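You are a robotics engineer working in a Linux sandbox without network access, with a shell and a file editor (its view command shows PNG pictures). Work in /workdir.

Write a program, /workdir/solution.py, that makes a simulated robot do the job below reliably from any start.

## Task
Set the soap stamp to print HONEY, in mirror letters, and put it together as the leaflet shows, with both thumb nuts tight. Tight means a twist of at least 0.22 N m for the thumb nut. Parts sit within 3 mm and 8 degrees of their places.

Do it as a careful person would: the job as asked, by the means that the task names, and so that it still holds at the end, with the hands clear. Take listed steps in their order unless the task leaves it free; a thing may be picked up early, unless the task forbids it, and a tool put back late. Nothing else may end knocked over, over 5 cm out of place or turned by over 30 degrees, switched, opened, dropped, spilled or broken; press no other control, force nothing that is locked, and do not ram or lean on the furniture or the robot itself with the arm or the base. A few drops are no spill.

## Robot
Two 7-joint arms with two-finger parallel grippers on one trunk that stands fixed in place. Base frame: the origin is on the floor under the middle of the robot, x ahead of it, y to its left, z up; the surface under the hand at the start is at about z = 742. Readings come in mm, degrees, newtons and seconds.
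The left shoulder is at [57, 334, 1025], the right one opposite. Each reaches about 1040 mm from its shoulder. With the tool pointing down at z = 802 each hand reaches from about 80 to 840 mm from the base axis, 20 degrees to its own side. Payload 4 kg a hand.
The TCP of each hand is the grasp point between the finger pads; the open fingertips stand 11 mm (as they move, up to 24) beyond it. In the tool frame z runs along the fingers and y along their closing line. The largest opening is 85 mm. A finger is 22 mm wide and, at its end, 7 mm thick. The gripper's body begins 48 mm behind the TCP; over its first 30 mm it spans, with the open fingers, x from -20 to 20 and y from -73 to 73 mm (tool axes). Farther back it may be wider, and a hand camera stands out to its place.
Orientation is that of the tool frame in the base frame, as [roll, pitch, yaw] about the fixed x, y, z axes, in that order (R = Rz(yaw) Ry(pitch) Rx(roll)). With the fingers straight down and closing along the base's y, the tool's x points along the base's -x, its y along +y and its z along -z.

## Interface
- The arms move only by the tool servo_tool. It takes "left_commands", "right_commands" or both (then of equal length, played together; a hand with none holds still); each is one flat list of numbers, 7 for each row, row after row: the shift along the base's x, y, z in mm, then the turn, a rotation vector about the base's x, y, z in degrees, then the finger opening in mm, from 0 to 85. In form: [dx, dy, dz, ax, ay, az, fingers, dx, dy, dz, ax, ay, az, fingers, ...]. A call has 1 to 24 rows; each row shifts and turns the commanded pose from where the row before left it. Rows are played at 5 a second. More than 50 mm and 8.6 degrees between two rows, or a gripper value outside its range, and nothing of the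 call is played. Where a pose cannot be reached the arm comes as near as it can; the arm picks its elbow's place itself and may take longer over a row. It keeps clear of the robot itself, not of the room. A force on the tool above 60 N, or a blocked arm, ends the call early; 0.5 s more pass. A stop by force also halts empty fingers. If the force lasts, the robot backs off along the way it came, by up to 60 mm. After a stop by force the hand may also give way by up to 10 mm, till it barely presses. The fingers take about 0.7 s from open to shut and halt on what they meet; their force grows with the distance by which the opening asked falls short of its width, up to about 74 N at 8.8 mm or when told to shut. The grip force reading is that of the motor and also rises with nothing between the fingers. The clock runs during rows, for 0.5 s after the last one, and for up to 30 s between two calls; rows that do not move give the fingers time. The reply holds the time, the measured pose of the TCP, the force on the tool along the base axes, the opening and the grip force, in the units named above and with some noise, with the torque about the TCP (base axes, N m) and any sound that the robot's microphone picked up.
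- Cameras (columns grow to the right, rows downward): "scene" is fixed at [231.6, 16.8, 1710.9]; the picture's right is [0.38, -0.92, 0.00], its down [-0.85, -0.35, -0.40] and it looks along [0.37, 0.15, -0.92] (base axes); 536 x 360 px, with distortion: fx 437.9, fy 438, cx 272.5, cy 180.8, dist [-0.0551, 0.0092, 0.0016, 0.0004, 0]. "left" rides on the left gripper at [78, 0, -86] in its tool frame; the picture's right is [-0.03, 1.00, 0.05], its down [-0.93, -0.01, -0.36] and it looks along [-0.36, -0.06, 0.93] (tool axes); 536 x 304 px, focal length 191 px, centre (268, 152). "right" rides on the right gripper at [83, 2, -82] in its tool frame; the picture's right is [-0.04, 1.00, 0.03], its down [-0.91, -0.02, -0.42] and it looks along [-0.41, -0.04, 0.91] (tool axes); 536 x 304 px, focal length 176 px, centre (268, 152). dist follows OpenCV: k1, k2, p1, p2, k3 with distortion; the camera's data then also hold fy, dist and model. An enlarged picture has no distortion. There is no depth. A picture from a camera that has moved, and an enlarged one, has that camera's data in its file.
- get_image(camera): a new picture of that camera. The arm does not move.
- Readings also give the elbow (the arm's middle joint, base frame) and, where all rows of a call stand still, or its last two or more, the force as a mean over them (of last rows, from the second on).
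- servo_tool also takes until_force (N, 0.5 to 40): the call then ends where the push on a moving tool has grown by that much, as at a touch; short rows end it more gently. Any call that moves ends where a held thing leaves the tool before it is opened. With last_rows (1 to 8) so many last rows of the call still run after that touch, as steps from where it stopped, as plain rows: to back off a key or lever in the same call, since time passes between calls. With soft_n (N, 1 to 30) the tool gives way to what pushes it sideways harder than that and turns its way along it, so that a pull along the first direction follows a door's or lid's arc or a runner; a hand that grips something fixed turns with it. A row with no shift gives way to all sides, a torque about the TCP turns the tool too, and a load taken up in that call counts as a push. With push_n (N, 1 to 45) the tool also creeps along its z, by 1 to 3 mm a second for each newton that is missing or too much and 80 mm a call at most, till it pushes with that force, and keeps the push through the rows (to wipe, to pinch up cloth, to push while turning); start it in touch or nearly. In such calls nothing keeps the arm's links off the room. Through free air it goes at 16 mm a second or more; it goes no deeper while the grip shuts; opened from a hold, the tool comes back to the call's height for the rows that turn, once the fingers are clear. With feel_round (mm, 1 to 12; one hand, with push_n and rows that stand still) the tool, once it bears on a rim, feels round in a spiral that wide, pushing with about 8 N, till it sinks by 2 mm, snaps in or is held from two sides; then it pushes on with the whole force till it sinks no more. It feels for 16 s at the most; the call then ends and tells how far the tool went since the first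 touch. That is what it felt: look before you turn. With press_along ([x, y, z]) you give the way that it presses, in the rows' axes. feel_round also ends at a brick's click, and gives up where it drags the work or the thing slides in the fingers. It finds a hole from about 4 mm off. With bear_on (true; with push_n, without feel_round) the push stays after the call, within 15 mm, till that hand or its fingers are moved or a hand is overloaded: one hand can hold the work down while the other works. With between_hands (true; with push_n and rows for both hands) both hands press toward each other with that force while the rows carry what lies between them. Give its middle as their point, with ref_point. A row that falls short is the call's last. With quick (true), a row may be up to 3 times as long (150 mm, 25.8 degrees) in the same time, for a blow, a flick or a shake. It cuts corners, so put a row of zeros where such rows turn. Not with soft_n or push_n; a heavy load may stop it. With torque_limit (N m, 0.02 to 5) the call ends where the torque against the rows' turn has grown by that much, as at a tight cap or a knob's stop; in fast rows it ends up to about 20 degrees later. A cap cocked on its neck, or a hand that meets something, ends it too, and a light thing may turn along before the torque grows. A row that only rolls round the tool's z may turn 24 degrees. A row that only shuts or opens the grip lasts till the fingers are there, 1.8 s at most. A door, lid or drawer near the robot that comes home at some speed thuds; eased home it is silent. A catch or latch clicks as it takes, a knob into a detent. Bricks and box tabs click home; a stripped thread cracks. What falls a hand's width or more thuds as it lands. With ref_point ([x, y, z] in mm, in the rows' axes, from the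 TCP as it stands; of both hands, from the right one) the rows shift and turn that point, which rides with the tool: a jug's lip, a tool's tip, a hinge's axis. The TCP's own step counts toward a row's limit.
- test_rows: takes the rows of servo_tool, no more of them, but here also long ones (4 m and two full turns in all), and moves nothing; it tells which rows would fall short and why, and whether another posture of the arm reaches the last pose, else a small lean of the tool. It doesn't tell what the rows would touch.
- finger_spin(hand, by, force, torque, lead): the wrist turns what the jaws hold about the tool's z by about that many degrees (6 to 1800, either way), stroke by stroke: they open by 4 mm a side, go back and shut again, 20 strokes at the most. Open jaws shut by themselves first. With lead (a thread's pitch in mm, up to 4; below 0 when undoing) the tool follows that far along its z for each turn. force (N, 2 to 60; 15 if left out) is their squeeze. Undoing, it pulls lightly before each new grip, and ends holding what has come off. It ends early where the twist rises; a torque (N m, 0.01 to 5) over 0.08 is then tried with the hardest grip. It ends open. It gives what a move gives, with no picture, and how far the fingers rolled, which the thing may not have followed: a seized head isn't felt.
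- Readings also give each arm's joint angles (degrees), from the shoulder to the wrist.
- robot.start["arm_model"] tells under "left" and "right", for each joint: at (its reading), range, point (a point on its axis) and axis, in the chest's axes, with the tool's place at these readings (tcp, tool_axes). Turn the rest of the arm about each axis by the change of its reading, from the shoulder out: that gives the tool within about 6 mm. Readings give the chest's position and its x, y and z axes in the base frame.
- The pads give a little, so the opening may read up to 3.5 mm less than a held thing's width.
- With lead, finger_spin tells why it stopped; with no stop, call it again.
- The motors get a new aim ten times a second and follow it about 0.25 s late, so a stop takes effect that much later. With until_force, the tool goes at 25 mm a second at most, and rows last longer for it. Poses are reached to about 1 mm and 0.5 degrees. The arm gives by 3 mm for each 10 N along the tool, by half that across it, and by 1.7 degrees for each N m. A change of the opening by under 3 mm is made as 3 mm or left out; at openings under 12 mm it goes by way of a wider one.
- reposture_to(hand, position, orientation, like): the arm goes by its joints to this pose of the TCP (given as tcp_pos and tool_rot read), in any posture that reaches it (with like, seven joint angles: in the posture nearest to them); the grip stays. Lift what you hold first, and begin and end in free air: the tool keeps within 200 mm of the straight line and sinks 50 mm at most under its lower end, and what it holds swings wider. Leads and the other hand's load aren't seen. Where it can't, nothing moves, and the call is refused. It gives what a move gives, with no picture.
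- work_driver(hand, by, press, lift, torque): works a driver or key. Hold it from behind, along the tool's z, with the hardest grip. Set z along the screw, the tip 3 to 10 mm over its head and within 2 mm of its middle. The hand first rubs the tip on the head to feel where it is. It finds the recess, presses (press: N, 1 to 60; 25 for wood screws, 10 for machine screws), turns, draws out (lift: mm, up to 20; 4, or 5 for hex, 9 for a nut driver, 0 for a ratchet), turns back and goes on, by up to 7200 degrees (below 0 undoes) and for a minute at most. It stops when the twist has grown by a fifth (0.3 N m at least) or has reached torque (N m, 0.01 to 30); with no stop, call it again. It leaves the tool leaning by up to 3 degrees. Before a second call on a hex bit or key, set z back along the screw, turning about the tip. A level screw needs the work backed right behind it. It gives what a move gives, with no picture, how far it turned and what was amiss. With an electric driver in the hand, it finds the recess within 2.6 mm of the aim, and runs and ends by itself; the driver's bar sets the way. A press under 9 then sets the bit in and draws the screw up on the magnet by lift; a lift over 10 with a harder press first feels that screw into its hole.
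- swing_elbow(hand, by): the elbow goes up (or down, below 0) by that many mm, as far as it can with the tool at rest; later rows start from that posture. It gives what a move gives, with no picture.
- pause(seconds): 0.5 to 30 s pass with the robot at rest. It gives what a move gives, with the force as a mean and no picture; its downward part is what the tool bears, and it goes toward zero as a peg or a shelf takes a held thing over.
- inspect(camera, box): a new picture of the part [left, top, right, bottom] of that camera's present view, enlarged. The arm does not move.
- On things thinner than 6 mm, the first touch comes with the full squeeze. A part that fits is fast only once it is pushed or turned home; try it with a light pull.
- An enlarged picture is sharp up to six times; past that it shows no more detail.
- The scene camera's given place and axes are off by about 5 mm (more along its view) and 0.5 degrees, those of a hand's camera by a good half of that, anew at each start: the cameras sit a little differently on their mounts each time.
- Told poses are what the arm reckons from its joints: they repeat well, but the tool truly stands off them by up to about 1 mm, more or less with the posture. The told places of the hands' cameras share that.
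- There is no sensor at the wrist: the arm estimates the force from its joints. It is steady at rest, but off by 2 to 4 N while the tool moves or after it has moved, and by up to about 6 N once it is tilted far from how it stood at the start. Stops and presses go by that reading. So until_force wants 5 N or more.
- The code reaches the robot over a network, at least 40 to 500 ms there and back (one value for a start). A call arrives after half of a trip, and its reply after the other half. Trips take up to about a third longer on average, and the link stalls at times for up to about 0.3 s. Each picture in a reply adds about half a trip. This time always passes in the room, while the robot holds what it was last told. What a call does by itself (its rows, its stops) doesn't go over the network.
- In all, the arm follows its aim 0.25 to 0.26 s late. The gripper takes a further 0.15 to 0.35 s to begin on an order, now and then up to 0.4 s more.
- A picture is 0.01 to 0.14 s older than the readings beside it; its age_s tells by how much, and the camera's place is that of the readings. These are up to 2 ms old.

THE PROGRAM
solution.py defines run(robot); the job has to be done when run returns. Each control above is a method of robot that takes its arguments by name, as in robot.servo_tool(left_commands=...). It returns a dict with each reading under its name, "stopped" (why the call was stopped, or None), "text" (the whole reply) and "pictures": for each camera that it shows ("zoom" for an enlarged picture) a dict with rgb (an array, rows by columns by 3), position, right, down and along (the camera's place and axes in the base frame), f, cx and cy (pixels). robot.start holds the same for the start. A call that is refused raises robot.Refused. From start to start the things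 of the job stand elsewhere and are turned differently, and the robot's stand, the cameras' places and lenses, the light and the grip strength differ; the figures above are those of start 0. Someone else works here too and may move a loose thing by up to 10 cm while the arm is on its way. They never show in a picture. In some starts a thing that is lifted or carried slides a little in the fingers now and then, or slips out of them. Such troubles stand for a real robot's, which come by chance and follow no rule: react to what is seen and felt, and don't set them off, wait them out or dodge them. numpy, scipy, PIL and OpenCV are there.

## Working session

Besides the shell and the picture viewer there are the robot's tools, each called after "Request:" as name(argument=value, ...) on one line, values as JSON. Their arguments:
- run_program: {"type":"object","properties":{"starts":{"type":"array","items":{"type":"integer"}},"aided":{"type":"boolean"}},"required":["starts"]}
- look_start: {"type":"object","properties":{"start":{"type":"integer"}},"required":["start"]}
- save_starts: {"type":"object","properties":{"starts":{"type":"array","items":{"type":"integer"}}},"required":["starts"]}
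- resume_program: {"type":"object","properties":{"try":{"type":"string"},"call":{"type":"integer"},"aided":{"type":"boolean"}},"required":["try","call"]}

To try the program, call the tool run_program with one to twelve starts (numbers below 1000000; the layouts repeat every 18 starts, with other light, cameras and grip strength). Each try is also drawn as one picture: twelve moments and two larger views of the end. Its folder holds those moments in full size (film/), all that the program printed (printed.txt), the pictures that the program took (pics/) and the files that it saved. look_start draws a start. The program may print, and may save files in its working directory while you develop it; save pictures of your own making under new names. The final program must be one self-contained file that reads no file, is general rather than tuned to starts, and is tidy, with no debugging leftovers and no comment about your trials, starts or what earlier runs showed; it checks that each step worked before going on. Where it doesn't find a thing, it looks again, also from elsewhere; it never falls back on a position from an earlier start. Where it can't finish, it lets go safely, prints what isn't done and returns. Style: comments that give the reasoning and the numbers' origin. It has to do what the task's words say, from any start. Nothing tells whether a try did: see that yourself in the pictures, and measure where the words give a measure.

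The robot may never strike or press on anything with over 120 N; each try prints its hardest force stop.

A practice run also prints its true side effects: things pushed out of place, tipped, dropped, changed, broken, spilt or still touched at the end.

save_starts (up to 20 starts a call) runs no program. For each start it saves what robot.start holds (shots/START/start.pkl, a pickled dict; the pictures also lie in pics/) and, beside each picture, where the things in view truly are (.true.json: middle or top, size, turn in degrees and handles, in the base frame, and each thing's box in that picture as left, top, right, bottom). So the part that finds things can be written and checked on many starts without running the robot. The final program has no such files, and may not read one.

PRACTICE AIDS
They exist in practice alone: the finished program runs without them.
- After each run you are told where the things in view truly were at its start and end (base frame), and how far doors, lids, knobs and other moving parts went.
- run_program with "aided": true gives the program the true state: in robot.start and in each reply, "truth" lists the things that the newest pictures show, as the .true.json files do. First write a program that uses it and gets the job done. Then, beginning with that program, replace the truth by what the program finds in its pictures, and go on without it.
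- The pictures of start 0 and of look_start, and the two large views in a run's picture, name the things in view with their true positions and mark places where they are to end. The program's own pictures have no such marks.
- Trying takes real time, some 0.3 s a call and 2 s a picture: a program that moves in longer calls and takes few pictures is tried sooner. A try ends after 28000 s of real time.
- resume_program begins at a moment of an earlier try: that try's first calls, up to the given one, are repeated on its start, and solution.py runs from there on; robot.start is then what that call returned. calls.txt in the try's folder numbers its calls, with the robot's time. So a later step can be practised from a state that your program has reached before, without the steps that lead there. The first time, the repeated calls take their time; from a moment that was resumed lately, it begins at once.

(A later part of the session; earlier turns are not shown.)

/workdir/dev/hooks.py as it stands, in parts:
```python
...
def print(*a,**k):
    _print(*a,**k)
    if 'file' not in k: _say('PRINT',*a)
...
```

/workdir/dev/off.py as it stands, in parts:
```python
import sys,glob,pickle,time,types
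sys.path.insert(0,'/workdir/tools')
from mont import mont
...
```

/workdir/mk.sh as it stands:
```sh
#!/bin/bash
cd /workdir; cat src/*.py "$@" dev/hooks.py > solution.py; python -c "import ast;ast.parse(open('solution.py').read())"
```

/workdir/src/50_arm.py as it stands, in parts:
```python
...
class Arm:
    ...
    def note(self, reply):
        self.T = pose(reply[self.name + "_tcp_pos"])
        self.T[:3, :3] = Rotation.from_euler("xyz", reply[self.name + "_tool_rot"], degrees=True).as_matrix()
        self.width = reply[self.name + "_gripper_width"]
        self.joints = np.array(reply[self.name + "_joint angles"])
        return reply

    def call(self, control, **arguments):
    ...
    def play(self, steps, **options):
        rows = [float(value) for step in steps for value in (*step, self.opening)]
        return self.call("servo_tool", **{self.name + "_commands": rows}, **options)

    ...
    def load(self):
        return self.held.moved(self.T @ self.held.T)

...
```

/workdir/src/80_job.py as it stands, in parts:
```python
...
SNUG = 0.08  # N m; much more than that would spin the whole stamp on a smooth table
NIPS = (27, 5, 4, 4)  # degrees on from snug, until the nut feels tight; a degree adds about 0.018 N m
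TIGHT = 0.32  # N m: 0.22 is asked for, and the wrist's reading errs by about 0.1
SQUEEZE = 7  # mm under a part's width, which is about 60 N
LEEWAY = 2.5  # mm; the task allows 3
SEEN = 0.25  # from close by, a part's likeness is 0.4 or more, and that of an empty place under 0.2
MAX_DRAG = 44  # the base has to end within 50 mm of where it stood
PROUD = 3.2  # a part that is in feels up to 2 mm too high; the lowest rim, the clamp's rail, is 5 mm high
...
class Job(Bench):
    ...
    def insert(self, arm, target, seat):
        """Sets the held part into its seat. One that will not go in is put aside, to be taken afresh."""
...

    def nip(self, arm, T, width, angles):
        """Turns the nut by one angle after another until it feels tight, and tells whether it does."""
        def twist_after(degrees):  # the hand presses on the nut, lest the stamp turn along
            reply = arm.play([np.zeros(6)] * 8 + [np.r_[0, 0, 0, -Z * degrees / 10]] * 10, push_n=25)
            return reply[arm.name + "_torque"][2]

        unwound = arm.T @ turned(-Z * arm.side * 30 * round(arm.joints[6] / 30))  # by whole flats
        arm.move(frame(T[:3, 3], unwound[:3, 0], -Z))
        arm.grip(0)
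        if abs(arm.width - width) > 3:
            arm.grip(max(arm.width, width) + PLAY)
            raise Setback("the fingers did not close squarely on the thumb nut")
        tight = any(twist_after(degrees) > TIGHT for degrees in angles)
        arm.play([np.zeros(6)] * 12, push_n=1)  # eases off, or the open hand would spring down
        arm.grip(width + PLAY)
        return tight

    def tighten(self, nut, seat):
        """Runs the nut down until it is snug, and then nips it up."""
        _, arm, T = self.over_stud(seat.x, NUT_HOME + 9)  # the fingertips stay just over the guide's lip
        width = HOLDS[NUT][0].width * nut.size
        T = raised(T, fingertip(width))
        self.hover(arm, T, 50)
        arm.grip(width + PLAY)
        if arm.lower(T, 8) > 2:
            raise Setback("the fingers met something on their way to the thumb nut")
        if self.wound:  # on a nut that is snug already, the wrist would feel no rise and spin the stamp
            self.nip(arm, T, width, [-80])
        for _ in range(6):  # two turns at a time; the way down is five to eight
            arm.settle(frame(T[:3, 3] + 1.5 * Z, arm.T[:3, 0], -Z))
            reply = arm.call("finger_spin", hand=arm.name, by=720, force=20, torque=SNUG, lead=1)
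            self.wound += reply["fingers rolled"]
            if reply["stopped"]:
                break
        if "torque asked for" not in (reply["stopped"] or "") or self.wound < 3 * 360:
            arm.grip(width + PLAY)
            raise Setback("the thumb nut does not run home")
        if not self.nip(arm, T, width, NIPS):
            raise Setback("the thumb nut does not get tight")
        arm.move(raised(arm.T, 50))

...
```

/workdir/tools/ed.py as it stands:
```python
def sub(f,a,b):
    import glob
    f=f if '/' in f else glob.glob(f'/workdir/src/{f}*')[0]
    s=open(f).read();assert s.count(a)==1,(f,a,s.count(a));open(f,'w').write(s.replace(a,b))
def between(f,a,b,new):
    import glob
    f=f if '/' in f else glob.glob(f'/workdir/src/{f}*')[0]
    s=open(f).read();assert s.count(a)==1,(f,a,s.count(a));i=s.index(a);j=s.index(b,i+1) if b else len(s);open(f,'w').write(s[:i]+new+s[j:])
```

View /workdir/dev/o.png

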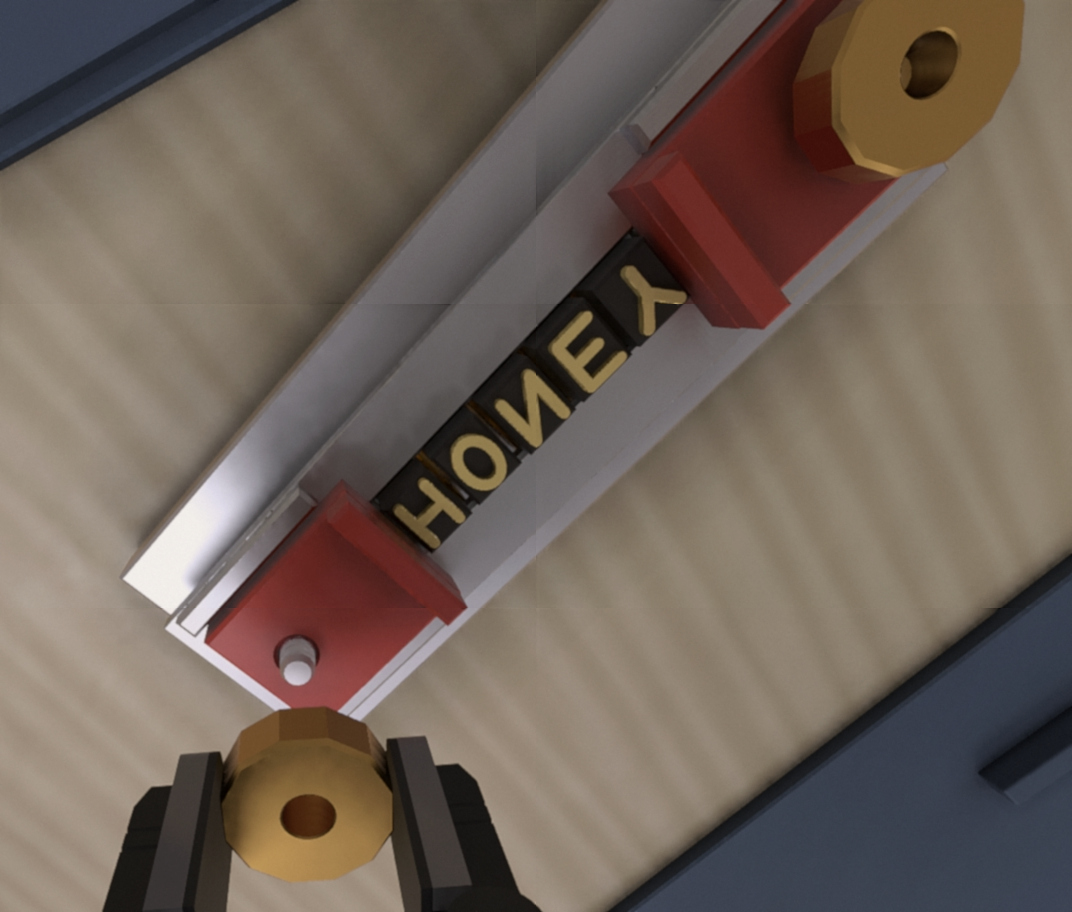

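```bash
cd /workdir && cat > /tmp/e5.py <<'E'
import sys
sys.path.insert(0,'/workdir/tools')
from ed import *
sub('50','''        self.joints = np.array(reply[self.name + "_joint angles"])
''','''        self.joints = np.array(reply[self.name + "_joint angles"])
        self.squeeze, self.twist = reply[self.name + "_grasp_force"], reply[self.name + "_torque"][2]
''')
sub('80','''NIPS = (27, 5, 4, 4)  # degrees on from snug, until the nut feels tight; a degree adds about 0.018 N m
TIGHT = 0.32  # N m: 0.22 is asked for, and the wrist's reading errs by about 0.1
''','''TIGHT = 0.32  # N m: 0.22 is asked for, and the wrist's reading errs by about 0.1
# From snug on, until the nut feels tight: degrees (each adds 0.015 to 0.03 N m), and the share of the grip's force
# with which the hand presses the stamp down meanwhile. From about 0.4 on, the pads may slide down the nut.
NIPS = [(27, 0.2), (5, 0.25), (4, 0.3), (4, 0.35)]
''')
sub('80','''    def nip(self, arm, T, width, angles):
        """Turns the nut by one angle after another until it feels tight, and tells whether it does."""
        def twist_after(degrees):  # the hand presses on the nut, lest the stamp turn along
            reply = arm.play([np.zeros(6)] * 8 + [np.r_[0, 0, 0, -Z * degrees / 10]] * 10, push_n=25)
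            return reply[arm.name + "_torque"][2]

''','''    def nip(self, arm, T, width, nips):
        """Turns the nut by set angles until it feels tight, and tells whether it does."""
        def twist_after(degrees, share):
            rows = [np.zeros(6)] * 6 + [np.r_[0, 0, 0, -Z * degrees / 10]] * 10
            arm.play(rows, push_n=float(np.clip(share * arm.squeeze, 1, 30)))
            return arm.twist

''')
sub('80','any(twist_after(degrees) > TIGHT for degrees in angles)','any(twist_after(*nip) > TIGHT for nip in nips)')
sub('80','self.nip(arm, T, width, [-80])','self.nip(arm, T, width, [(-80, 0.3)])')
E
python /tmp/e5.py && ./mk.sh && python - <<'E'
import pickle
for d,a,b,h in(('027_start41',782,785,'left'),('027_start40',994,996,'left'),('027_start43',854,856,'left')):
    st,log=pickle.load(open('/workdir/runs/%s/rec.pkl'%d,'rb'))
    print(d,[(n,r[h+'_grasp_force']) for n,name,k,r in log if a<=n<=b],{name for n,name,k,r in log if not all(s+x in r for s in('left','right') for x in('_grasp_force','_torque'))},'left_torque' in st)
E
```

```text
027_start41 [(782, 0.1), (783, 32.0), (784, 31.4), (785, 32.2)] set() True
027_start40 [(994, 0.0), (995, 41.8), (996, 41.2)] set() True
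027_start43 [(854, 0.0), (855, 59.2), (856, 58.4)] set() True
```

```bash
cd /workdir && ls && cat mk.sh && wc -l src/*.py && ls runs | tail -20 && df -h /workdir | tail -1
```

```text
dev
mk.sh
pics
runs
shots
solution.py
src
start0
tools
#!/bin/bash
cd /workdir; cat src/*.py "$@" dev/hooks.py > solution.py; python -c "import ast;ast.parse(open('solution.py').read())"
   90 src/10_geometry.py
  199 src/20_shapes.py
  287 src/30_vision.py
  252 src/40_finding.py
  203 src/50_arm.py
  133 src/60_planning.py
  172 src/70_bench.py
  282 src/80_job.py
 1618 total
020_start35
020_start36
020_start37
021_start21
022_start21
022_start25
022_start27
022_start31
022_start35
022_start38
023_start31
024_start38
025_start31
026_start31
027_start39
027_start40
027_start41
027_start42
027_start43
027_start44
/dev/vda        252G  4.1G   78G   5% /
```

```bash
cd /workdir && cat src/80_job.py
```

```text
# ---------------------------------------------------------------------------
# The job
# ---------------------------------------------------------------------------

# Places in the base's frame, in the leaflet's order. Mirrored, the word runs from right to left.
# entry: the height at which the part's foot meets its pocket or stud. A nut first rests on the stud's chamfer.
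Seat = collections.namedtuple("Seat", "shape letter x z yaw entry")
SEATS = ([Seat(BLOCK, letter, (i - 2) * POCKET_PITCH, 12.3, 0, BASE_TOP) for i, letter in enumerate("HONEY"[::-1])]
         + [Seat(SPACER, None, x, BASE_TOP, 0, STUD_TOP) for x in (-STUD_X, STUD_X)]
         + [Seat(CLAMP, None, 0, 33, 0, STUD_TOP)]
         + [Seat(GUIDE, None, x, 39, 180 * (x < 0), STUD_TOP) for x in (-STUD_X, STUD_X)]
         + [Seat(NUT, None, x, 59, 0, STUD_TOP) for x in (-STUD_X, STUD_X)])
NUT_HOME = 51  # the nut's foot on the guide
SNUG = 0.08  # N m; much more than that would spin the whole stamp on a smooth table
TIGHT = 0.32  # N m: 0.22 is asked for, and the wrist's reading errs by about 0.1
# From snug on, until the nut feels tight: degrees (each adds 0.015 to 0.03 N m), and the share of the grip's force
# with which the hand presses the stamp down meanwhile. From about 0.4 on, the pads may slide down the nut.
NIPS = [(27, 0.2), (5, 0.25), (4, 0.3), (4, 0.35)]
SQUEEZE = 7  # mm under a part's width, which is about 60 N
LEEWAY = 2.5  # mm; the task allows 3
SEEN = 0.25  # from close by, a part's likeness is 0.4 or more, and that of an empty place under 0.2
MAX_DRAG = 44  # the base has to end within 50 mm of where it stood
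PROUD = 3.2  # a part that is in feels up to 2 mm too high; the lowest rim, the clamp's rail, is 5 mm high
MAX_LIFTS, MAX_LOOKS = 80, 6  # lifts in all (12 would do), and looks over the table between two of them


class Job(Bench):
    lifts = looks = 0
    wound = 0  # degrees by which the part that was set in last has been turned

    def sits(self, part, seat):
        """Whether the part is in the seat; a nut may be anywhere on its thread."""
        misses = np.array([step_between(goal.T, part.T) for goal in alike(self.seated(seat))])
        if seat.shape is NUT:
            misses[:, 2], misses[:, 5] = np.maximum(misses[:, 2], 0), 0
        return part.score > SEEN and any(norm(miss[:3]) < LEEWAY and norm(miss[3:]) < 8 for miss in misses)

    def lift_of(self, part):
        return self.table + CARRY - part.bottom()

    def examine(self, arm, part, poses):
        """Looks at a loose part from the tool poses, and corrects where it is taken to be."""
        others, views, seen = self.things(part), [], part
        for T in poses:
            arm.move(T)
            views.append(arm.look(part.corners(), 10))
            guess = search([seen], views, others, 1, grid(around(5, 1), around(5, 1), [0]))
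            seen = best_fit(guess, views, others, reaches=(1, 0.7, 0.5, 0.4), rise=0)
            if likeness(seen, views[-1:], others, 1.2)[0] < SEEN or norm(seen.middle() - part.middle()) > 4:
                raise Setback(f"the {named(part)} is not where it should be")
        if not taken(np.r_[seen.middle()[:2], self.table], [self.base]):
            seen = second_opinion(seen, views, others)
        if part.shape is BLOCK:
            seen = read_letter(seen, views, others)
        part.T, part.letter, part.score = seen.T, seen.letter, seen.score

    def pick(self, arm, part, grasp):
        """Lifts the part, unless a close look at it calls for another plan."""
        lift, before = self.lift_of(part), copy.copy(part)
        self.hover(arm, part.T @ grasp.T, lift)
        arm.grip(grasp.width + 40)  # out of the camera's way
        self.examine(arm, part, [raised(part.T @ grasp.T, height) for height in (lift, min(lift, 45))])
        if before.score < SEEN or part.letter != before.letter or norm(step_between(before.T, part.T)[3:]) > 20:
            return False
        arm.grip(grasp.width + PLAY)
        if arm.lower(part.T @ grasp.T, 8) > 2:
            raise Setback(f"the fingers met something on their way to the {named(part)}")
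        arm.grip(grasp.width - SQUEEZE)
        if abs(arm.width - grasp.width) > 2:
            arm.grip(max(arm.width, grasp.width) + PLAY)
            raise Setback(f"the fingers did not close squarely on the {named(part)}")
        self.loose.remove(part)
        self.lifts, self.looks = self.lifts + 1, 0
        arm.hold(part, grasp, self.things())
        arm.move(raised(arm.T, 12), 3)
        arm.move(raised(arm.T, lift - 12))
        return True

    def let_go(self, arm, level):
        """Opens the fingers, draws the hand up and sees that the part stays where it is, its origin at that level."""
        part, arm.held = levelled(arm.load()), None
        part.T[2, 3] = level
        self.loose.append(part)
        arm.grip(arm.width + PLAY)
        poses = [raised(arm.T, height) for height in (35, max(60, self.lift_of(part)))]
        arm.move(poses[0], 6)
        arm.grip(arm.width + 30)
        self.examine(arm, part, poses)
        return part

    def put_down(self, arm, target):
        self.hover(arm, target.T @ inv(arm.held.T), self.lift_of(target))
        arm.look_past_load(target.corners())
        arm.settle(raised(target.T @ inv(arm.held.T), 40))
        if arm.lower(raised(target.T @ inv(arm.held.T), -3), 6) > 8:
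            self.wood[np.hypot(CHART_X[:, None] - target.T[0, 3], CHART_Y - target.T[1, 3]) < 30] = 0
            raise Setback(f"something lies where the {named(target)} was to be put down")
        self.let_go(arm, target.T[2, 3])

    def insert(self, arm, target, seat):
        """Sets the held part into its seat. One that will not go in is put aside, to be taken afresh."""
        def tool(height):
            return raised(self.base.T @ local @ inv(arm.held.T), height)

        local, entry = inv(self.base.T) @ target.T, (seat.entry - seat.z) * self.base.size
        lift = self.lift_of(target)
        views = [self.sight_base(arm, tool(0), lift)]
        arm.move(tool(lift))
        for nudge in 1.5 * np.array([0 * X, 0 * X, Y, -Y, X, -X]):  # the chamfers catch a part from about that far
            arm.move(tool(entry + 10))
            views.append(arm.look_past_load(carry(self.base.placing(), BASE_DETAILS.corners)))
            self.base = self.refit(self.base, views)
            aside = pose(self.base.T[:3, :3] @ nudge)
            arm.settle(aside @ tool(entry + 4))
            # A stop on a chamfer passes once the part has slid down it, so the hand presses a second time.
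            if any(arm.lower(aside @ tool(-4), 12) < 4 + PROUD for _ in range(2)):
                self.wound = 0
                if not self.sits(self.let_go(arm, target.T[2, 3]), seat):
                    raise Setback(f"the {named(seat)} does not sit right")
                return
            arm.move(raised(arm.T, tool(entry + 10)[2, 3] - arm.T[2, 3]), 3)
            views = []
        arm.move(tool(lift))
        self.put_aside(arm)

    def sight_base(self, arm, T, lift):
        """Brings the load over the base and sees whether this has shifted. A wide load is first held aside."""
        aside = unit(T[:3, 1] * (1 - Z)) * 60 * (arm.held.shape.radius > 30)
        self.hover(arm, pose(aside * np.sign(aside @ (arm.shoulder - T[:3, 3]))) @ T, lift)
        view = arm.look_past_load(self.base.corners())
        seen = self.seek_base([self.base], [view])
        shift = norm(step_between(T, seen.T @ inv(self.base.T) @ T)[:3])
        if seen.score < 0.4 or shift > 7:  # where it is, the score is 0.6 or more
            raise Setback("the stamp base is not where it was")
        if shift > 1.5:  # less than that may be the error of a single view
            self.base = seen
        return view

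    def put_aside(self, arm):
        part = arm.load()
        spot = self.free_spot(part)
        self.put_down(arm, part.moved(pose(spot - np.r_[part.middle()[:2], part.bottom()]) @ part.T))

    def over_stud(self, x, height):
        """The best way to hold a tool upright at that height of the stud: room to spare, arm and tool pose."""
        options = []
        for arm, yaw in itertools.product(self.arms, range(15, 360, 30)):  # square to a nut's twelve flats
            T = self.base.at(fingers_down([x, 0, height], yaw))
            joints, spare = arm.posture(raised(T, 75), T)
            options.append((spare - abs(joints[6]) / 100 - norm(T[:3, 3] - arm.T[:3, 3]) / 200, arm, T))
        return max(options, key=lambda option: option[0])

    def draw_base_nearer(self):
        """Nuts are turned with the tool upright. If a stud is too far out for that, the base is drawn by the other."""
        (spare, _, far), (_, arm, near) = sorted((self.over_stud(x, STUD_TOP) for x in (-STUD_X, STUD_X)),
                                                 key=lambda option: option[0])
        pull = unit(near[:3, 3] - far[:3, 3])
        way = 0
        rim = carry(self.base.placing(), BASE.skin[:, 0])
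        while (norm(self.base.T[:3, 3] + (way + 2) * pull - self.origin) <= MAX_DRAG
               and all(thing.gap(rim + (way + 2) * pull).min() > min(2, thing.gap(rim).min() - 1)
                       for thing in self.fixtures + self.loose)):
            way += 2
        if spare > 0 or way < 6:
            return
        self.hover(arm, near, 60)
        arm.grip(30)
        self.base = self.refit(self.base, [arm.look(self.base.corners())])
        if arm.lower(near, 8) > 2:
            raise Setback("the fingers met something on their way to the stud")
        arm.grip(0)
        arm.move(pose(way * pull) @ arm.T, 2)
        self.base = self.base.moved(pose(pull * (pull @ step_between(near, arm.T)[:3])) @ self.base.T)
        arm.grip(60)
        arm.move(raised(arm.T, 70))
        self.base = self.seek_base([self.base], [arm.look(self.base.corners(), 10)])

    def nip(self, arm, T, width, nips):
        """Turns the nut by set angles until it feels tight, and tells whether it does."""
        def twist_after(degrees, share):
            rows = [np.zeros(6)] * 6 + [np.r_[0, 0, 0, -Z * degrees / 10]] * 10
            arm.play(rows, push_n=float(np.clip(share * arm.squeeze, 1, 30)))
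            return arm.twist

        unwound = arm.T @ turned(-Z * arm.side * 30 * round(arm.joints[6] / 30))  # by whole flats
        arm.move(frame(T[:3, 3], unwound[:3, 0], -Z))
        arm.grip(0)
        if abs(arm.width - width) > 3:
            arm.grip(max(arm.width, width) + PLAY)
            raise Setback("the fingers did not close squarely on the thumb nut")
        tight = any(twist_after(*nip) > TIGHT for nip in nips)
        arm.play([np.zeros(6)] * 12, push_n=1)  # eases off, or the open hand would spring down
        arm.grip(width + PLAY)
        return tight

    def tighten(self, nut, seat):
        """Runs the nut down until it is snug, and then nips it up."""
        _, arm, T = self.over_stud(seat.x, NUT_HOME + 9)  # the fingertips stay just over the guide's lip
        width = HOLDS[NUT][0].width * nut.size
        T = raised(T, fingertip(width))
        self.hover(arm, T, 50)
        arm.grip(width + PLAY)
        if arm.lower(T, 8) > 2:
            raise Setback("the fingers met something on their way to the thumb nut")
        if self.wound:  # on a nut that is snug already, the wrist would feel no rise and spin the stamp
            self.nip(arm, T, width, [(-80, 0.3)])
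        for _ in range(6):  # two turns at a time; the way down is five to eight
            arm.settle(frame(T[:3, 3] + 1.5 * Z, arm.T[:3, 0], -Z))
            reply = arm.call("finger_spin", hand=arm.name, by=720, force=20, torque=SNUG, lead=1)
            self.wound += reply["fingers rolled"]
            if reply["stopped"]:
                break
        if "torque asked for" not in (reply["stopped"] or "") or self.wound < 3 * 360:
            arm.grip(width + PLAY)
            raise Setback("the thumb nut does not run home")
        if not self.nip(arm, T, width, NIPS):
            raise Setback("the thumb nut does not get tight")
        arm.move(raised(arm.T, 50))

    def advance(self, seat):
        """Takes one step toward filling the seat."""
        fitting = [part for part in self.loose if part.shape is seat.shape and part.letter == seat.letter]
        unread = [part for part in self.loose if part.shape is seat.shape and not part.letter]
        for part in fitting:
            if self.sits(part, seat):
                if seat.shape is NUT:
                    self.tighten(part, seat)
                self.loose.remove(part)
                self.mounted.append(part.moved(inv(self.base.T) @ part.T))
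                return
        if not fitting + unread:
            raise Setback(f"the {named(seat)} is nowhere to be seen")
        if len(self.mounted) == 5:
            self.draw_base_nearer()
        part = max(fitting or unread, key=lambda t: t.score)
        spot = self.free_spot(part)
        goals = alike(self.seated(seat)) if fitting else set_aside(part, spot, [Z])
        transfer = plan_transfer(self.arms, part, goals, self.things(part), spot, seat.shape is NUT)
        part.T = transfer.part.T
        if self.pick(transfer.arm, part, transfer.grasp):
            if fitting and transfer.final:
                self.insert(transfer.arm, transfer.target, seat)
            else:
                self.put_down(transfer.arm, transfer.target)

    def back_off(self):
        """Draws the hands straight up and puts down what they hold."""
        for arm in self.arms:
            rise = self.lift_of(arm.load()) if arm.held else self.table + CARRY + 30 - arm.T[2, 3]
            arm.move(raised(arm.T, max(0, rise)), 5)
            if arm.held:
                self.put_aside(arm)

    def assemble(self):
        """Works through the seats in their order; after any setback the table is looked over from other places."""
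        shifts = itertools.cycle([(0, 0), (-30, -50), (20, 0), (-40, 20), (10, -70)])
        informed = False
        while len(self.mounted) < len(SEATS) and self.lifts < MAX_LIFTS and (informed or self.looks < MAX_LOOKS):
            seat = SEATS[len(self.mounted)]
            try:
                if not informed:
                    self.looks += 1
                    self.back_off()
                    self.survey(next(shifts), seat)
                self.advance(seat)
                informed = True
            except Setback as setback:
                print(f"Looking again: {setback}.")
                informed = False


def run(robot):
    job = Job(robot)
    job.assemble()
    try:
        job.back_off()
        for arm in job.arms:
            job.park(arm)
    except Setback as setback:
        print(f"The hands are not clear: {setback}.")
    missing = [named(seat) for seat in SEATS[len(job.mounted):]]
    print(f"Not done: {', '.join(missing)}." if missing else "The stamp is set to HONEY and both nuts are tight.")
```

```bash
cd /workdir && ./mk.sh && cat dev/hooks.py && cat dev/slip.py && cat dev/spin.sh && cat src/50_arm.py && du -sh runs && free -m
```

```text
# ---- development hooks (never in the final program)
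import pickle as _pk, time as _tm, traceback as _tb, sys as _sys
np.set_printoptions(precision=2,suppress=True,linewidth=200)
class _Rec:
    def __init__(s,robot):
        s.r=robot;s.start=robot.start;s.Refused=robot.Refused;s.log=[];s.t=0;s.n=0;s.truth=robot.start.get('truth')
    def __getattr__(s,name):
        def f(**k):
            try: r=getattr(s.r,name)(**k)
            except s.Refused as e: _say('REFUSED',name,k,e);raise
            s.n+=1;s.t=r.get('t',s.t);s.last=r
            if name!='inspect': s.log.append((s.n,name,k,dict(r,pictures=None)))
            extra=' | '.join(l for l in r['text'].split('\n') if l and not l.startswith(('t:','left_','right_','chest','stopped','left joints allow','right joints allow')))
            if name not in('inspect','get_image') and (r.get('stopped') or extra): _say('  reply',name,{a:b for a,b in k.items() if 'commands' not in a and a not in('position','orientation','like')},(r.get('stopped') or '').replace('the force on the tool changed by as much as was asked','force').split('; the commanded')[0],'|',extra[:300])
            return r
        return f
_LOGF=open('log.txt','w');_VF=open('views.pkl','wb');_B=[];_NV=[0]
def _say(*a): print('[%d %.0f v%d]'%(_R.n,_R.t,_NV[0]-1),*a,file=_LOGF,flush=True)
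_SN={v:k for k,v in list(globals().items()) if isinstance(v,Shape)}
def _nm(t): return t.letter or _SN[t.shape].lower()
def _ds(t): return '%s %s y%.1f t%.1f s%.2f'%(_nm(t),t.middle().round(1),heading(t.T[:,0]),angle(t.T[:3,2],Z),t.score)
def _pt(t): return t and (_SN[t.shape],t.T,t.size,t.letter,t.score)
def _wrap(owner,name,after=None,before=None):
    g=globals();f=g[name] if owner is None else getattr(owner,name)
    def w(*a,**k):
        b=before(*a,**k) if before else None
        r=f(*a,**k)
        if after: after(b if before else r,*a,**k)
        return r
    if owner is None: g[name]=w
    else: setattr(owner,name,w)
def _view(r,v,arm,rgb,focal,centre):
    b=_B[0];_NV[0]+=1
    _pk.dump(dict(n=_R.n,arm=arm.name,T=arm.T,width=arm.width,mount=arm.mount,palette=arm.palette,held=_pt(arm.held),things=[_pt(t) for t in b.things()],mounted=len(b.mounted),table=b.table,
      rgb=cv2.imencode('.jpg',np.clip(rgb[...,::-1],0,255).astype(np.uint8),[cv2.IMWRITE_JPEG_QUALITY,98,cv2.IMWRITE_JPEG_SAMPLING_FACTOR,cv2.IMWRITE_JPEG_SAMPLING_FACTOR_444])[1],focal=focal,centre=centre,
      where=[f.name for f in _tb.extract_stack() if f.name not in('w','_view','picture','look','run','<module>')][-3:]),_VF);_VF.flush()
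_wrap(View,'__init__',_view)
_wrap(Bench,'__init__',lambda r,b,*a:_B.append(b))
_wrap(Bench,'take_stock',lambda r,b,*a:_say('STOCK table %.1f size %.3f wall %.0f\n   '%(b.table,b.base.size,b.arms[0].wall),'\n    '.join(_ds(t) for t in [b.base]+b.fixtures+b.loose)))
_wrap(None,'plan_transfer',lambda r,*a,**k:_say('PLAN',r.arm.name,_ds(r.part),'->',_ds(r.target),'w%.1f'%r.grasp.width,'tilt %.0f/%.0f'%tuple(angle((t.T@r.grasp.T)[:3,2],-Z) for t in (r.part,r.target)),'tip',carry(r.grasp.T,Z*fingertip(r.grasp.width)).round(1),'final' if r.final else ''))
_wrap(Arm,'hold',lambda r,a,p,g,*_:_say('  HOLD w%.1f/%.1f'%(a.width,g.width),'off',(a.held.middle()-p.moved(inv(g.T)).middle()).round(1),'r%.1f'%step_between(inv(g.T),a.held.T)[4]))
_wrap(None,'follow_slide',lambda r,p,*a:(norm(step_between(p.T,r.T))>.01) and _say('  SLIDE',(r.middle()-p.middle())[[0,2]].round(1),'r%.1f'%step_between(p.T,r.T)[4]))
_wrap(Bench,'refit',lambda r,j,b,*a:_sys._getframe(2).f_code.co_name!='seek_base' and _say('  BASE d',step_between(b.T,r.T)[[0,1,5]].round(1)))
_wrap(Job,'examine',lambda T,j,a,p,*_:_say('  SEEN',_ds(p),'d',step_between(T,p.T)[[0,1,5]].round(1)),lambda j,a,p,*_:p.T)
_wrap(Job,'sits',lambda r,j,p,s:norm(p.middle()-j.seated(s).middle())<12 and _say('  SITS',r,(p.middle()-j.seated(s).middle()).round(1)))
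_wrap(Arm,'lower',lambda r,a,T,f:(f!=8 or r>1) and _say('  LOWER %d short %.1f'%(f,r-{12:4,6:3}.get(f,0)),step_between(T,a.T)[:2].round(1),'F',_R.last[a.name+'_wrist_force']))
def _lk(r,t,*a):
    w=_sys._getframe(2).f_code.co_name
    if (w=='examine' and r[0]<.36) or (w=='sight_base' and r[0]<.25) or w=='take_stock': _say('  LOW',w,_nm(t),r)
_wrap(None,'likeness',_lk)
_wrap(Bench,'seek_base',lambda r,j,*a:_say('  SEEK d',step_between(j.base.T,r.T)[[0,1,5]].round(1),'%.2f max %.1f'%(r.score,norm(r.corners()-j.base.corners(),axis=1).max())))
_wrap(None,'match_leaning',lambda r,s,z,p,*a:_say('  LEANING',p,_ds(r)))
_wrap(Bench,'room_on_way',lambda r,b,a,w:(r<8 or len(w)>1) and _say('  WAY',len(w),'%.1f'%r))
_wrap(Job,'tighten',lambda r,j,n,s:_say('NUT',j.wound))
_wrap(Arm,'play',lambda b,a,s,**k:'push_n' in k and _say('  NIP',step_between(b[0],a.T).round(1),'w',b[1],a.width,'F',_R.last[a.name+'_wrist_force'],'Tz',_R.last[a.name+'_torque'][2],'grip',_R.last[a.name+'_grasp_force']),lambda a,*_,**k:(a.T,a.width))
_wrap(None,'second_opinion',lambda r,p,*a:r is not p and _say('  RIVAL',_ds(p),'->',_ds(r)))
import resource as _rs
_print=print
def print(*a,**k):
    _print(*a,**k)
    if 'file' not in k: _say('PRINT',*a)
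_run=run
def run(robot):
    global _R
    _R=_Rec(robot);t0=_tm.time()
    try: _run(_R)
    except BaseException: _say(_tb.format_exc());raise
    finally:
        _say('END real %.0f cpu %.0f mem %.0f'%(_tm.time()-t0,_tm.process_time(),_rs.getrusage(0).ru_maxrss/1024))
        _pk.dump((dict(robot.start,pictures={c:dict(p,rgb=None) for c,p in robot.start['pictures'].items()}),_R.log),open('rec.pkl','wb'))
import pickle,numpy as np
T={'022_start21':[(567,15,114),(701,-16,22)],'022_start25':[(510,95,-121),(661,121,-154)],'022_start27':[(503,50,129),(657,64,6)],'022_start38':[(486,-19,177),(619,20,61)],
'027_start39':[(553,-9,117),(690,-16,-117)],'027_start40':[(537,177,-78),(633,73,-1)],'027_start41':[(712,141,-27),(588,73,151)],'027_start42':[(670,10,-129),(580,123,170)],'027_start43':[(507,94,-129),(659,121,174)],'027_start44':[(559,184,28),(677,111,118)]}
for d,N in T.items():
    st,log=pickle.load(open('runs/%s/rec.pkl'%d,'rb'));last={}
    for n,name,k,r in log:
        if name=='finger_spin': h=k['hand'];i=int(np.argmin([np.hypot(x-r[h+'_tcp_pos'][0],y-r[h+'_tcp_pos'][1]) for x,y,_ in N]));tot=0
        if 'push_n' in k:
            tot+=np.array(k[h+'_commands']).reshape(-1,7)[:,5].sum()
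            last[i]='turn %.0f slip %.0f grip %.0f'%(tot,(N[i][2]-r[h+'_tool_rot'][2]+15+5)%30-5,r[h+'_grasp_force'])
    print(d,list(last.values()))
for r in "$@"; do echo "== $r"; grep "finger_spin\|NUT\|NIP\|PRINT\|END" runs/$r/log.txt | sed "s/reply finger_spin {'hand': //; s/'force'.*'torque'//; s/, 'lead': 1.25}//; s/the twist at the wrist rose to the torque asked for/TORQ/; s/fingers rolled//" | cut -c1-260; done
# ---------------------------------------------------------------------------
# One arm, with its gripper and camera
# ---------------------------------------------------------------------------

PICTURE = np.array([536, 304])


class Setback(Exception):
    """Something is not as expected; the table has to be looked over again."""


class Refusal(Setback):
    """The robot has turned a move down, and nothing has moved."""


class Arm:
    LIMITS = np.array([165, 120, 165, 140, 165, 113, 163])  # the joints' ranges, less some room for corrections
    SWIVELS = (15, -10, 40)  # how far the elbow may lean outward, best first

    def __init__(self, robot, name):
        self.robot, self.name = robot, name
        self.side = 1 if name == "left" else -1
        model = robot.start["arm_model"][name]
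        joint = np.array(model["point"])
        self.shoulder = np.r_[joint[0, :2], joint[1, 2]] + robot.start["chest position"]
        self.links = norm(np.diff([*joint[1::2], model["tcp"]], axis=0), axis=1)
        self.note(robot.start)
        picture = robot.start["pictures"][name]
        self.focal = picture["f"]
        self.mount = inv(self.T) @ frame(picture["position"], picture["right"], picture["along"])
        self.palette = (0.3, 0.1, -0.4)  # light wood and blue, until they are measured
        self.wall = 560 if name == "left" else np.inf  # the table's left end is against a wall; measured later
        self.opening = 85
        self.held = None  # the part in the fingers, posed in the tool's frame
        self.as_taken = None  # that part before it was lifted, and a view of it then

    def note(self, reply):
        self.T = pose(reply[self.name + "_tcp_pos"])
        self.T[:3, :3] = Rotation.from_euler("xyz", reply[self.name + "_tool_rot"], degrees=True).as_matrix()
        self.width = reply[self.name + "_gripper_width"]
        self.joints = np.array(reply[self.name + "_joint angles"])
        self.squeeze, self.twist = reply[self.name + "_grasp_force"], reply[self.name + "_torque"][2]
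        return reply

    def call(self, control, **arguments):
        try:
            reply = self.note(getattr(self.robot, control)(**arguments))
        except self.robot.Refused as refusal:
            raise Refusal(f"the {self.name} arm refuses a move ({refusal})") from refusal
        if self.held and self.width < self.opening + 2:
            lost, self.held = self.held, None
            raise Setback(f"the {named(lost)} has slipped out of the fingers")
        return reply

    def forward(self, joints):
        """The tool's pose for these joint angles. The right arm is the left one's mirror image."""
        T = mirror = np.diag([1, self.side, 1, 1])
        for axis, turn, link in zip((-Z, Y, Z, Y, Z, Y, Z), joints, (0, 0, *self.links[:2], 0, 0, self.links[2])):
            T = T @ turned(axis * turn) @ pose(Z * link)
        return pose(self.shoulder) @ T @ turned(Z * 180) @ mirror

    def solve(self, poses, swivel):
        """Joint angles for an array of tool poses, and how many degrees they keep from the nearest limit."""
        def axes(z):
            return np.stack([np.cross(hinge, unit(z)), hinge, unit(z)], -1)

        def euler(R):
            return [np.arctan2(R[..., 1, 2], R[..., 0, 2]), np.arccos(np.clip(R[..., 2, 2], -1, 1)),
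                    np.arctan2(R[..., 2, 1], -R[..., 2, 0])]

        upper, fore, hand = self.links
        mirror = np.diag([1, self.side, 1])
        tool = mirror @ poses[..., :3, :3] @ mirror * [-1, -1, 1]
        wrist = (poses[..., :3, 3] - self.shoulder) @ mirror - hand * tool[..., 2]
        span = norm(wrist, axis=-1, keepdims=True)
        along = (span ** 2 + upper ** 2 - fore ** 2) / (2 * span)
        outward = unit(np.cross(Z, wrist))
        lean = np.cross(unit(wrist), outward) * np.cos(np.radians(swivel)) + outward * np.sin(np.radians(swivel))
        elbow = unit(wrist) * along + lean * np.sqrt(np.maximum(upper ** 2 - along ** 2, 1))
        hinge = unit(np.cross(elbow, wrist))
        bend = np.arccos((unit(elbow) * unit(wrist - elbow)).sum(-1))
        angles = [*euler(axes(elbow)), bend, *euler(axes(wrist - elbow).swapaxes(-1, -2) @ tool)]
        joints = np.degrees(np.stack(angles, -1)) * [-1, 1, 1, 1, 1, 1, 1]
        # The elbow is to stay a little bent, and the wrist clear of the trunk, the shoulder's axis and the wall.
        outermost = np.maximum(np.maximum(elbow, wrist)[..., 1] + self.shoulder[1] + 60, poses[..., 1, 3] + 105)
        spare = [(self.LIMITS - abs(joints)).min(-1), joints[..., 3] - 14, (wrist[..., 0] - 240) / 3,
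                 (norm(wrist[..., :2], axis=-1) - 360) / 3, (self.wall - outermost) / 3]
        return joints, np.min(spare, axis=0)

    def posture(self, poses, onward):
        """The best joint angles for poses from which the tool is to go straight onward, and their room to spare."""
        options = [(*self.solve(poses, swivel), self.solve(onward, swivel)[1]) for swivel in self.SWIVELS]
        joints = np.array([option[0] for option in options])
        spare = np.array([np.minimum(np.minimum(*option[1:]), 15) for option in options])
        return np.choose(spare.argmax(0)[..., None], joints), spare.max(0)

    def expect(self, T):
        if norm(step_between(self.T, T)) > 8:
            raise Setback(f"the {self.name} hand did not get to where it was sent")

    def swing(self, T, joints):
        turn = Rotation.from_matrix(T[:3, :3]).as_euler("xyz", degrees=True)
        self.call("reposture_to", hand=self.name, position=T[:3, 3].tolist(), orientation=turn.tolist(),
                  like=joints.tolist())
        self.expect(T)

    def play(self, steps, **options):
        rows = [float(value) for step in steps for value in (*step, self.opening)]
        return self.call("servo_tool", **{self.name + "_commands": rows}, **options)

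    def steps_to(self, T, pace):
        step = step_between(self.T, T)
        count = int(np.clip(np.ceil(max(norm(step[:3]) / pace, norm(step[3:]) / 5)), 1, 24))
        return [step / count] * count

    def move(self, T, pace=12):
        """Goes straight to T, by up to pace mm a row. After a push the first move falls short by what the arm gave."""
        for tolerance in (2, 5):
            if norm(step_between(self.T, T)) > tolerance and self.play(self.steps_to(T, pace))["stopped"]:
                break
        self.expect(T)

    def settle(self, T):
        """Goes to T as exactly as can be. Very short moves come out twice as long as asked."""
        self.move(T, 6)
        for _ in range(4):
            if norm(step_between(self.T, T)[:2]) > 0.35:
                self.play([step_between(self.T, T) / 2])

    def lower(self, T, force):
        """Goes down to T in stages that set the course right, and stops at a touch. Returns how far it fell short."""
        for height, pace in ((20, 3), (6, 2.5), (0, 1.5)):
            if self.T[2, 3] > T[2, 3] + 1.3 * height:
                if self.play(self.steps_to(raised(T, height), pace), until_force=force)["stopped"]:
                    break
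        return self.T[2, 3] - T[2, 3]

    def grip(self, opening):
        self.opening = float(np.clip(opening, 0, 85))
        self.play([np.zeros(6)] * 2)

    def hold(self, part, grasp, others):
        """Notes how the part sits between the shut fingers: these have squared it, and a picture tells the rest."""
        held = part.moved(pose(carry(inv(self.T), (part.T @ grasp.T)[:3, 3]) * (1 - Y)) @ inv(grasp.T))
        view = self.look(part.corners(), 5)
        x = adjust(lambda x: [(view, view.camera(), part.moved(view.tool @ nudged(held, x).T))],
                   np.array([1, 0.2, 0, 0, 1, 0, 0]), (1, 0.7, 0.5, 0.4), others)
        self.held = nudged(held, x)
        self.as_taken = self.held, view

    def load(self):
        return self.held.moved(self.T @ self.held.T)

    def look_past_load(self, points):
        """A view of the points that also shows whether the load has slid."""
        view = self.look(np.r_[self.load().corners(), points], 5)
        self.held = follow_slide(*self.as_taken, view)
        view.hand.append(self.load())
        return view

    def rest(self):
        self.call("pause", seconds=0.5)

    def picture(self, corner, columns, rows):
        """A view pieced together from tiles that are enlarged four times."""
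        tile = PICTURE // 4
        tiles = [[self.robot.inspect(camera=self.name, box=(corner + tile * [[i, j], [i + 1, j + 1]]).ravel().tolist())
                  ["pictures"]["zoom"] for i in range(columns)] for j in range(rows)]
        first, rgb = tiles[0][0], join_tiles([[t["rgb"] for t in row] for row in tiles])
        return View(self, rgb, first["f"], (first["cx"], first["cy"]))

    def look(self, points, margin=0):
        """A view that takes in the points and so many mm round them."""
        self.rest()
        rays = carry(inv(self.T @ self.mount), points)
        scale = self.focal / np.maximum(rays[:, 2:], 10)
        low = np.clip(((rays[:, :2] - margin) * scale).min(0) + PICTURE / 2, 0, PICTURE)
        high = np.clip(((rays[:, :2] + margin) * scale).max(0) + PICTURE / 2, 0, PICTURE)
        count = np.maximum(1, np.ceil((high - low) / (PICTURE // 4))).astype(int)
        size = count * PICTURE // 4
        return self.picture(np.clip((low + high - size) / 2, 0, PICTURE - size).astype(int), *count)

    def find_own_camera(self):
        """Corrects the camera's told place, which is some mm off, by the finger pads; returns the views taken."""
        views = []
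        for opening in (85, 50, 20):
            self.grip(opening)
            views.append(self.look(np.vstack([pad.corners() for pad in fingers(PAD, self.T, opening)])))
            views[-1].hand = []
        self.grip(85)
        shifts = grid(around(8, 0.4), around(8, 0.5), around(14, 1))  # this near, an edge is only 0.6 mm wide
        edges = sum(view.evidence(pad, [], shifts @ camera[:3, :3].T, 0.7)[0, 0]
                    for view, camera, pad in pad_sights(views, np.zeros(6)))
        self.mount = self.mount @ pose(-shifts[edges.argmax()])
        x = adjust(lambda x: pad_sights(views, x), np.array([1, 1, 2, 0.3, 0.3, 0.3]), (1, 0.7, 0.5, 0.3))
        self.mount = self.mount @ pose(x[:3], x[3:])
        return views


def pad_sights(views, x):
    return [(v, v.camera() @ pose(x[:3], x[3:]), pad) for v in views for pad in fingers(PAD, v.tool, v.opening)]


2.3G	runs
               total        used        free      shared  buff/cache   available
Mem:            3983         297        3738          13         143        3685
Swap:              0           0           0
```

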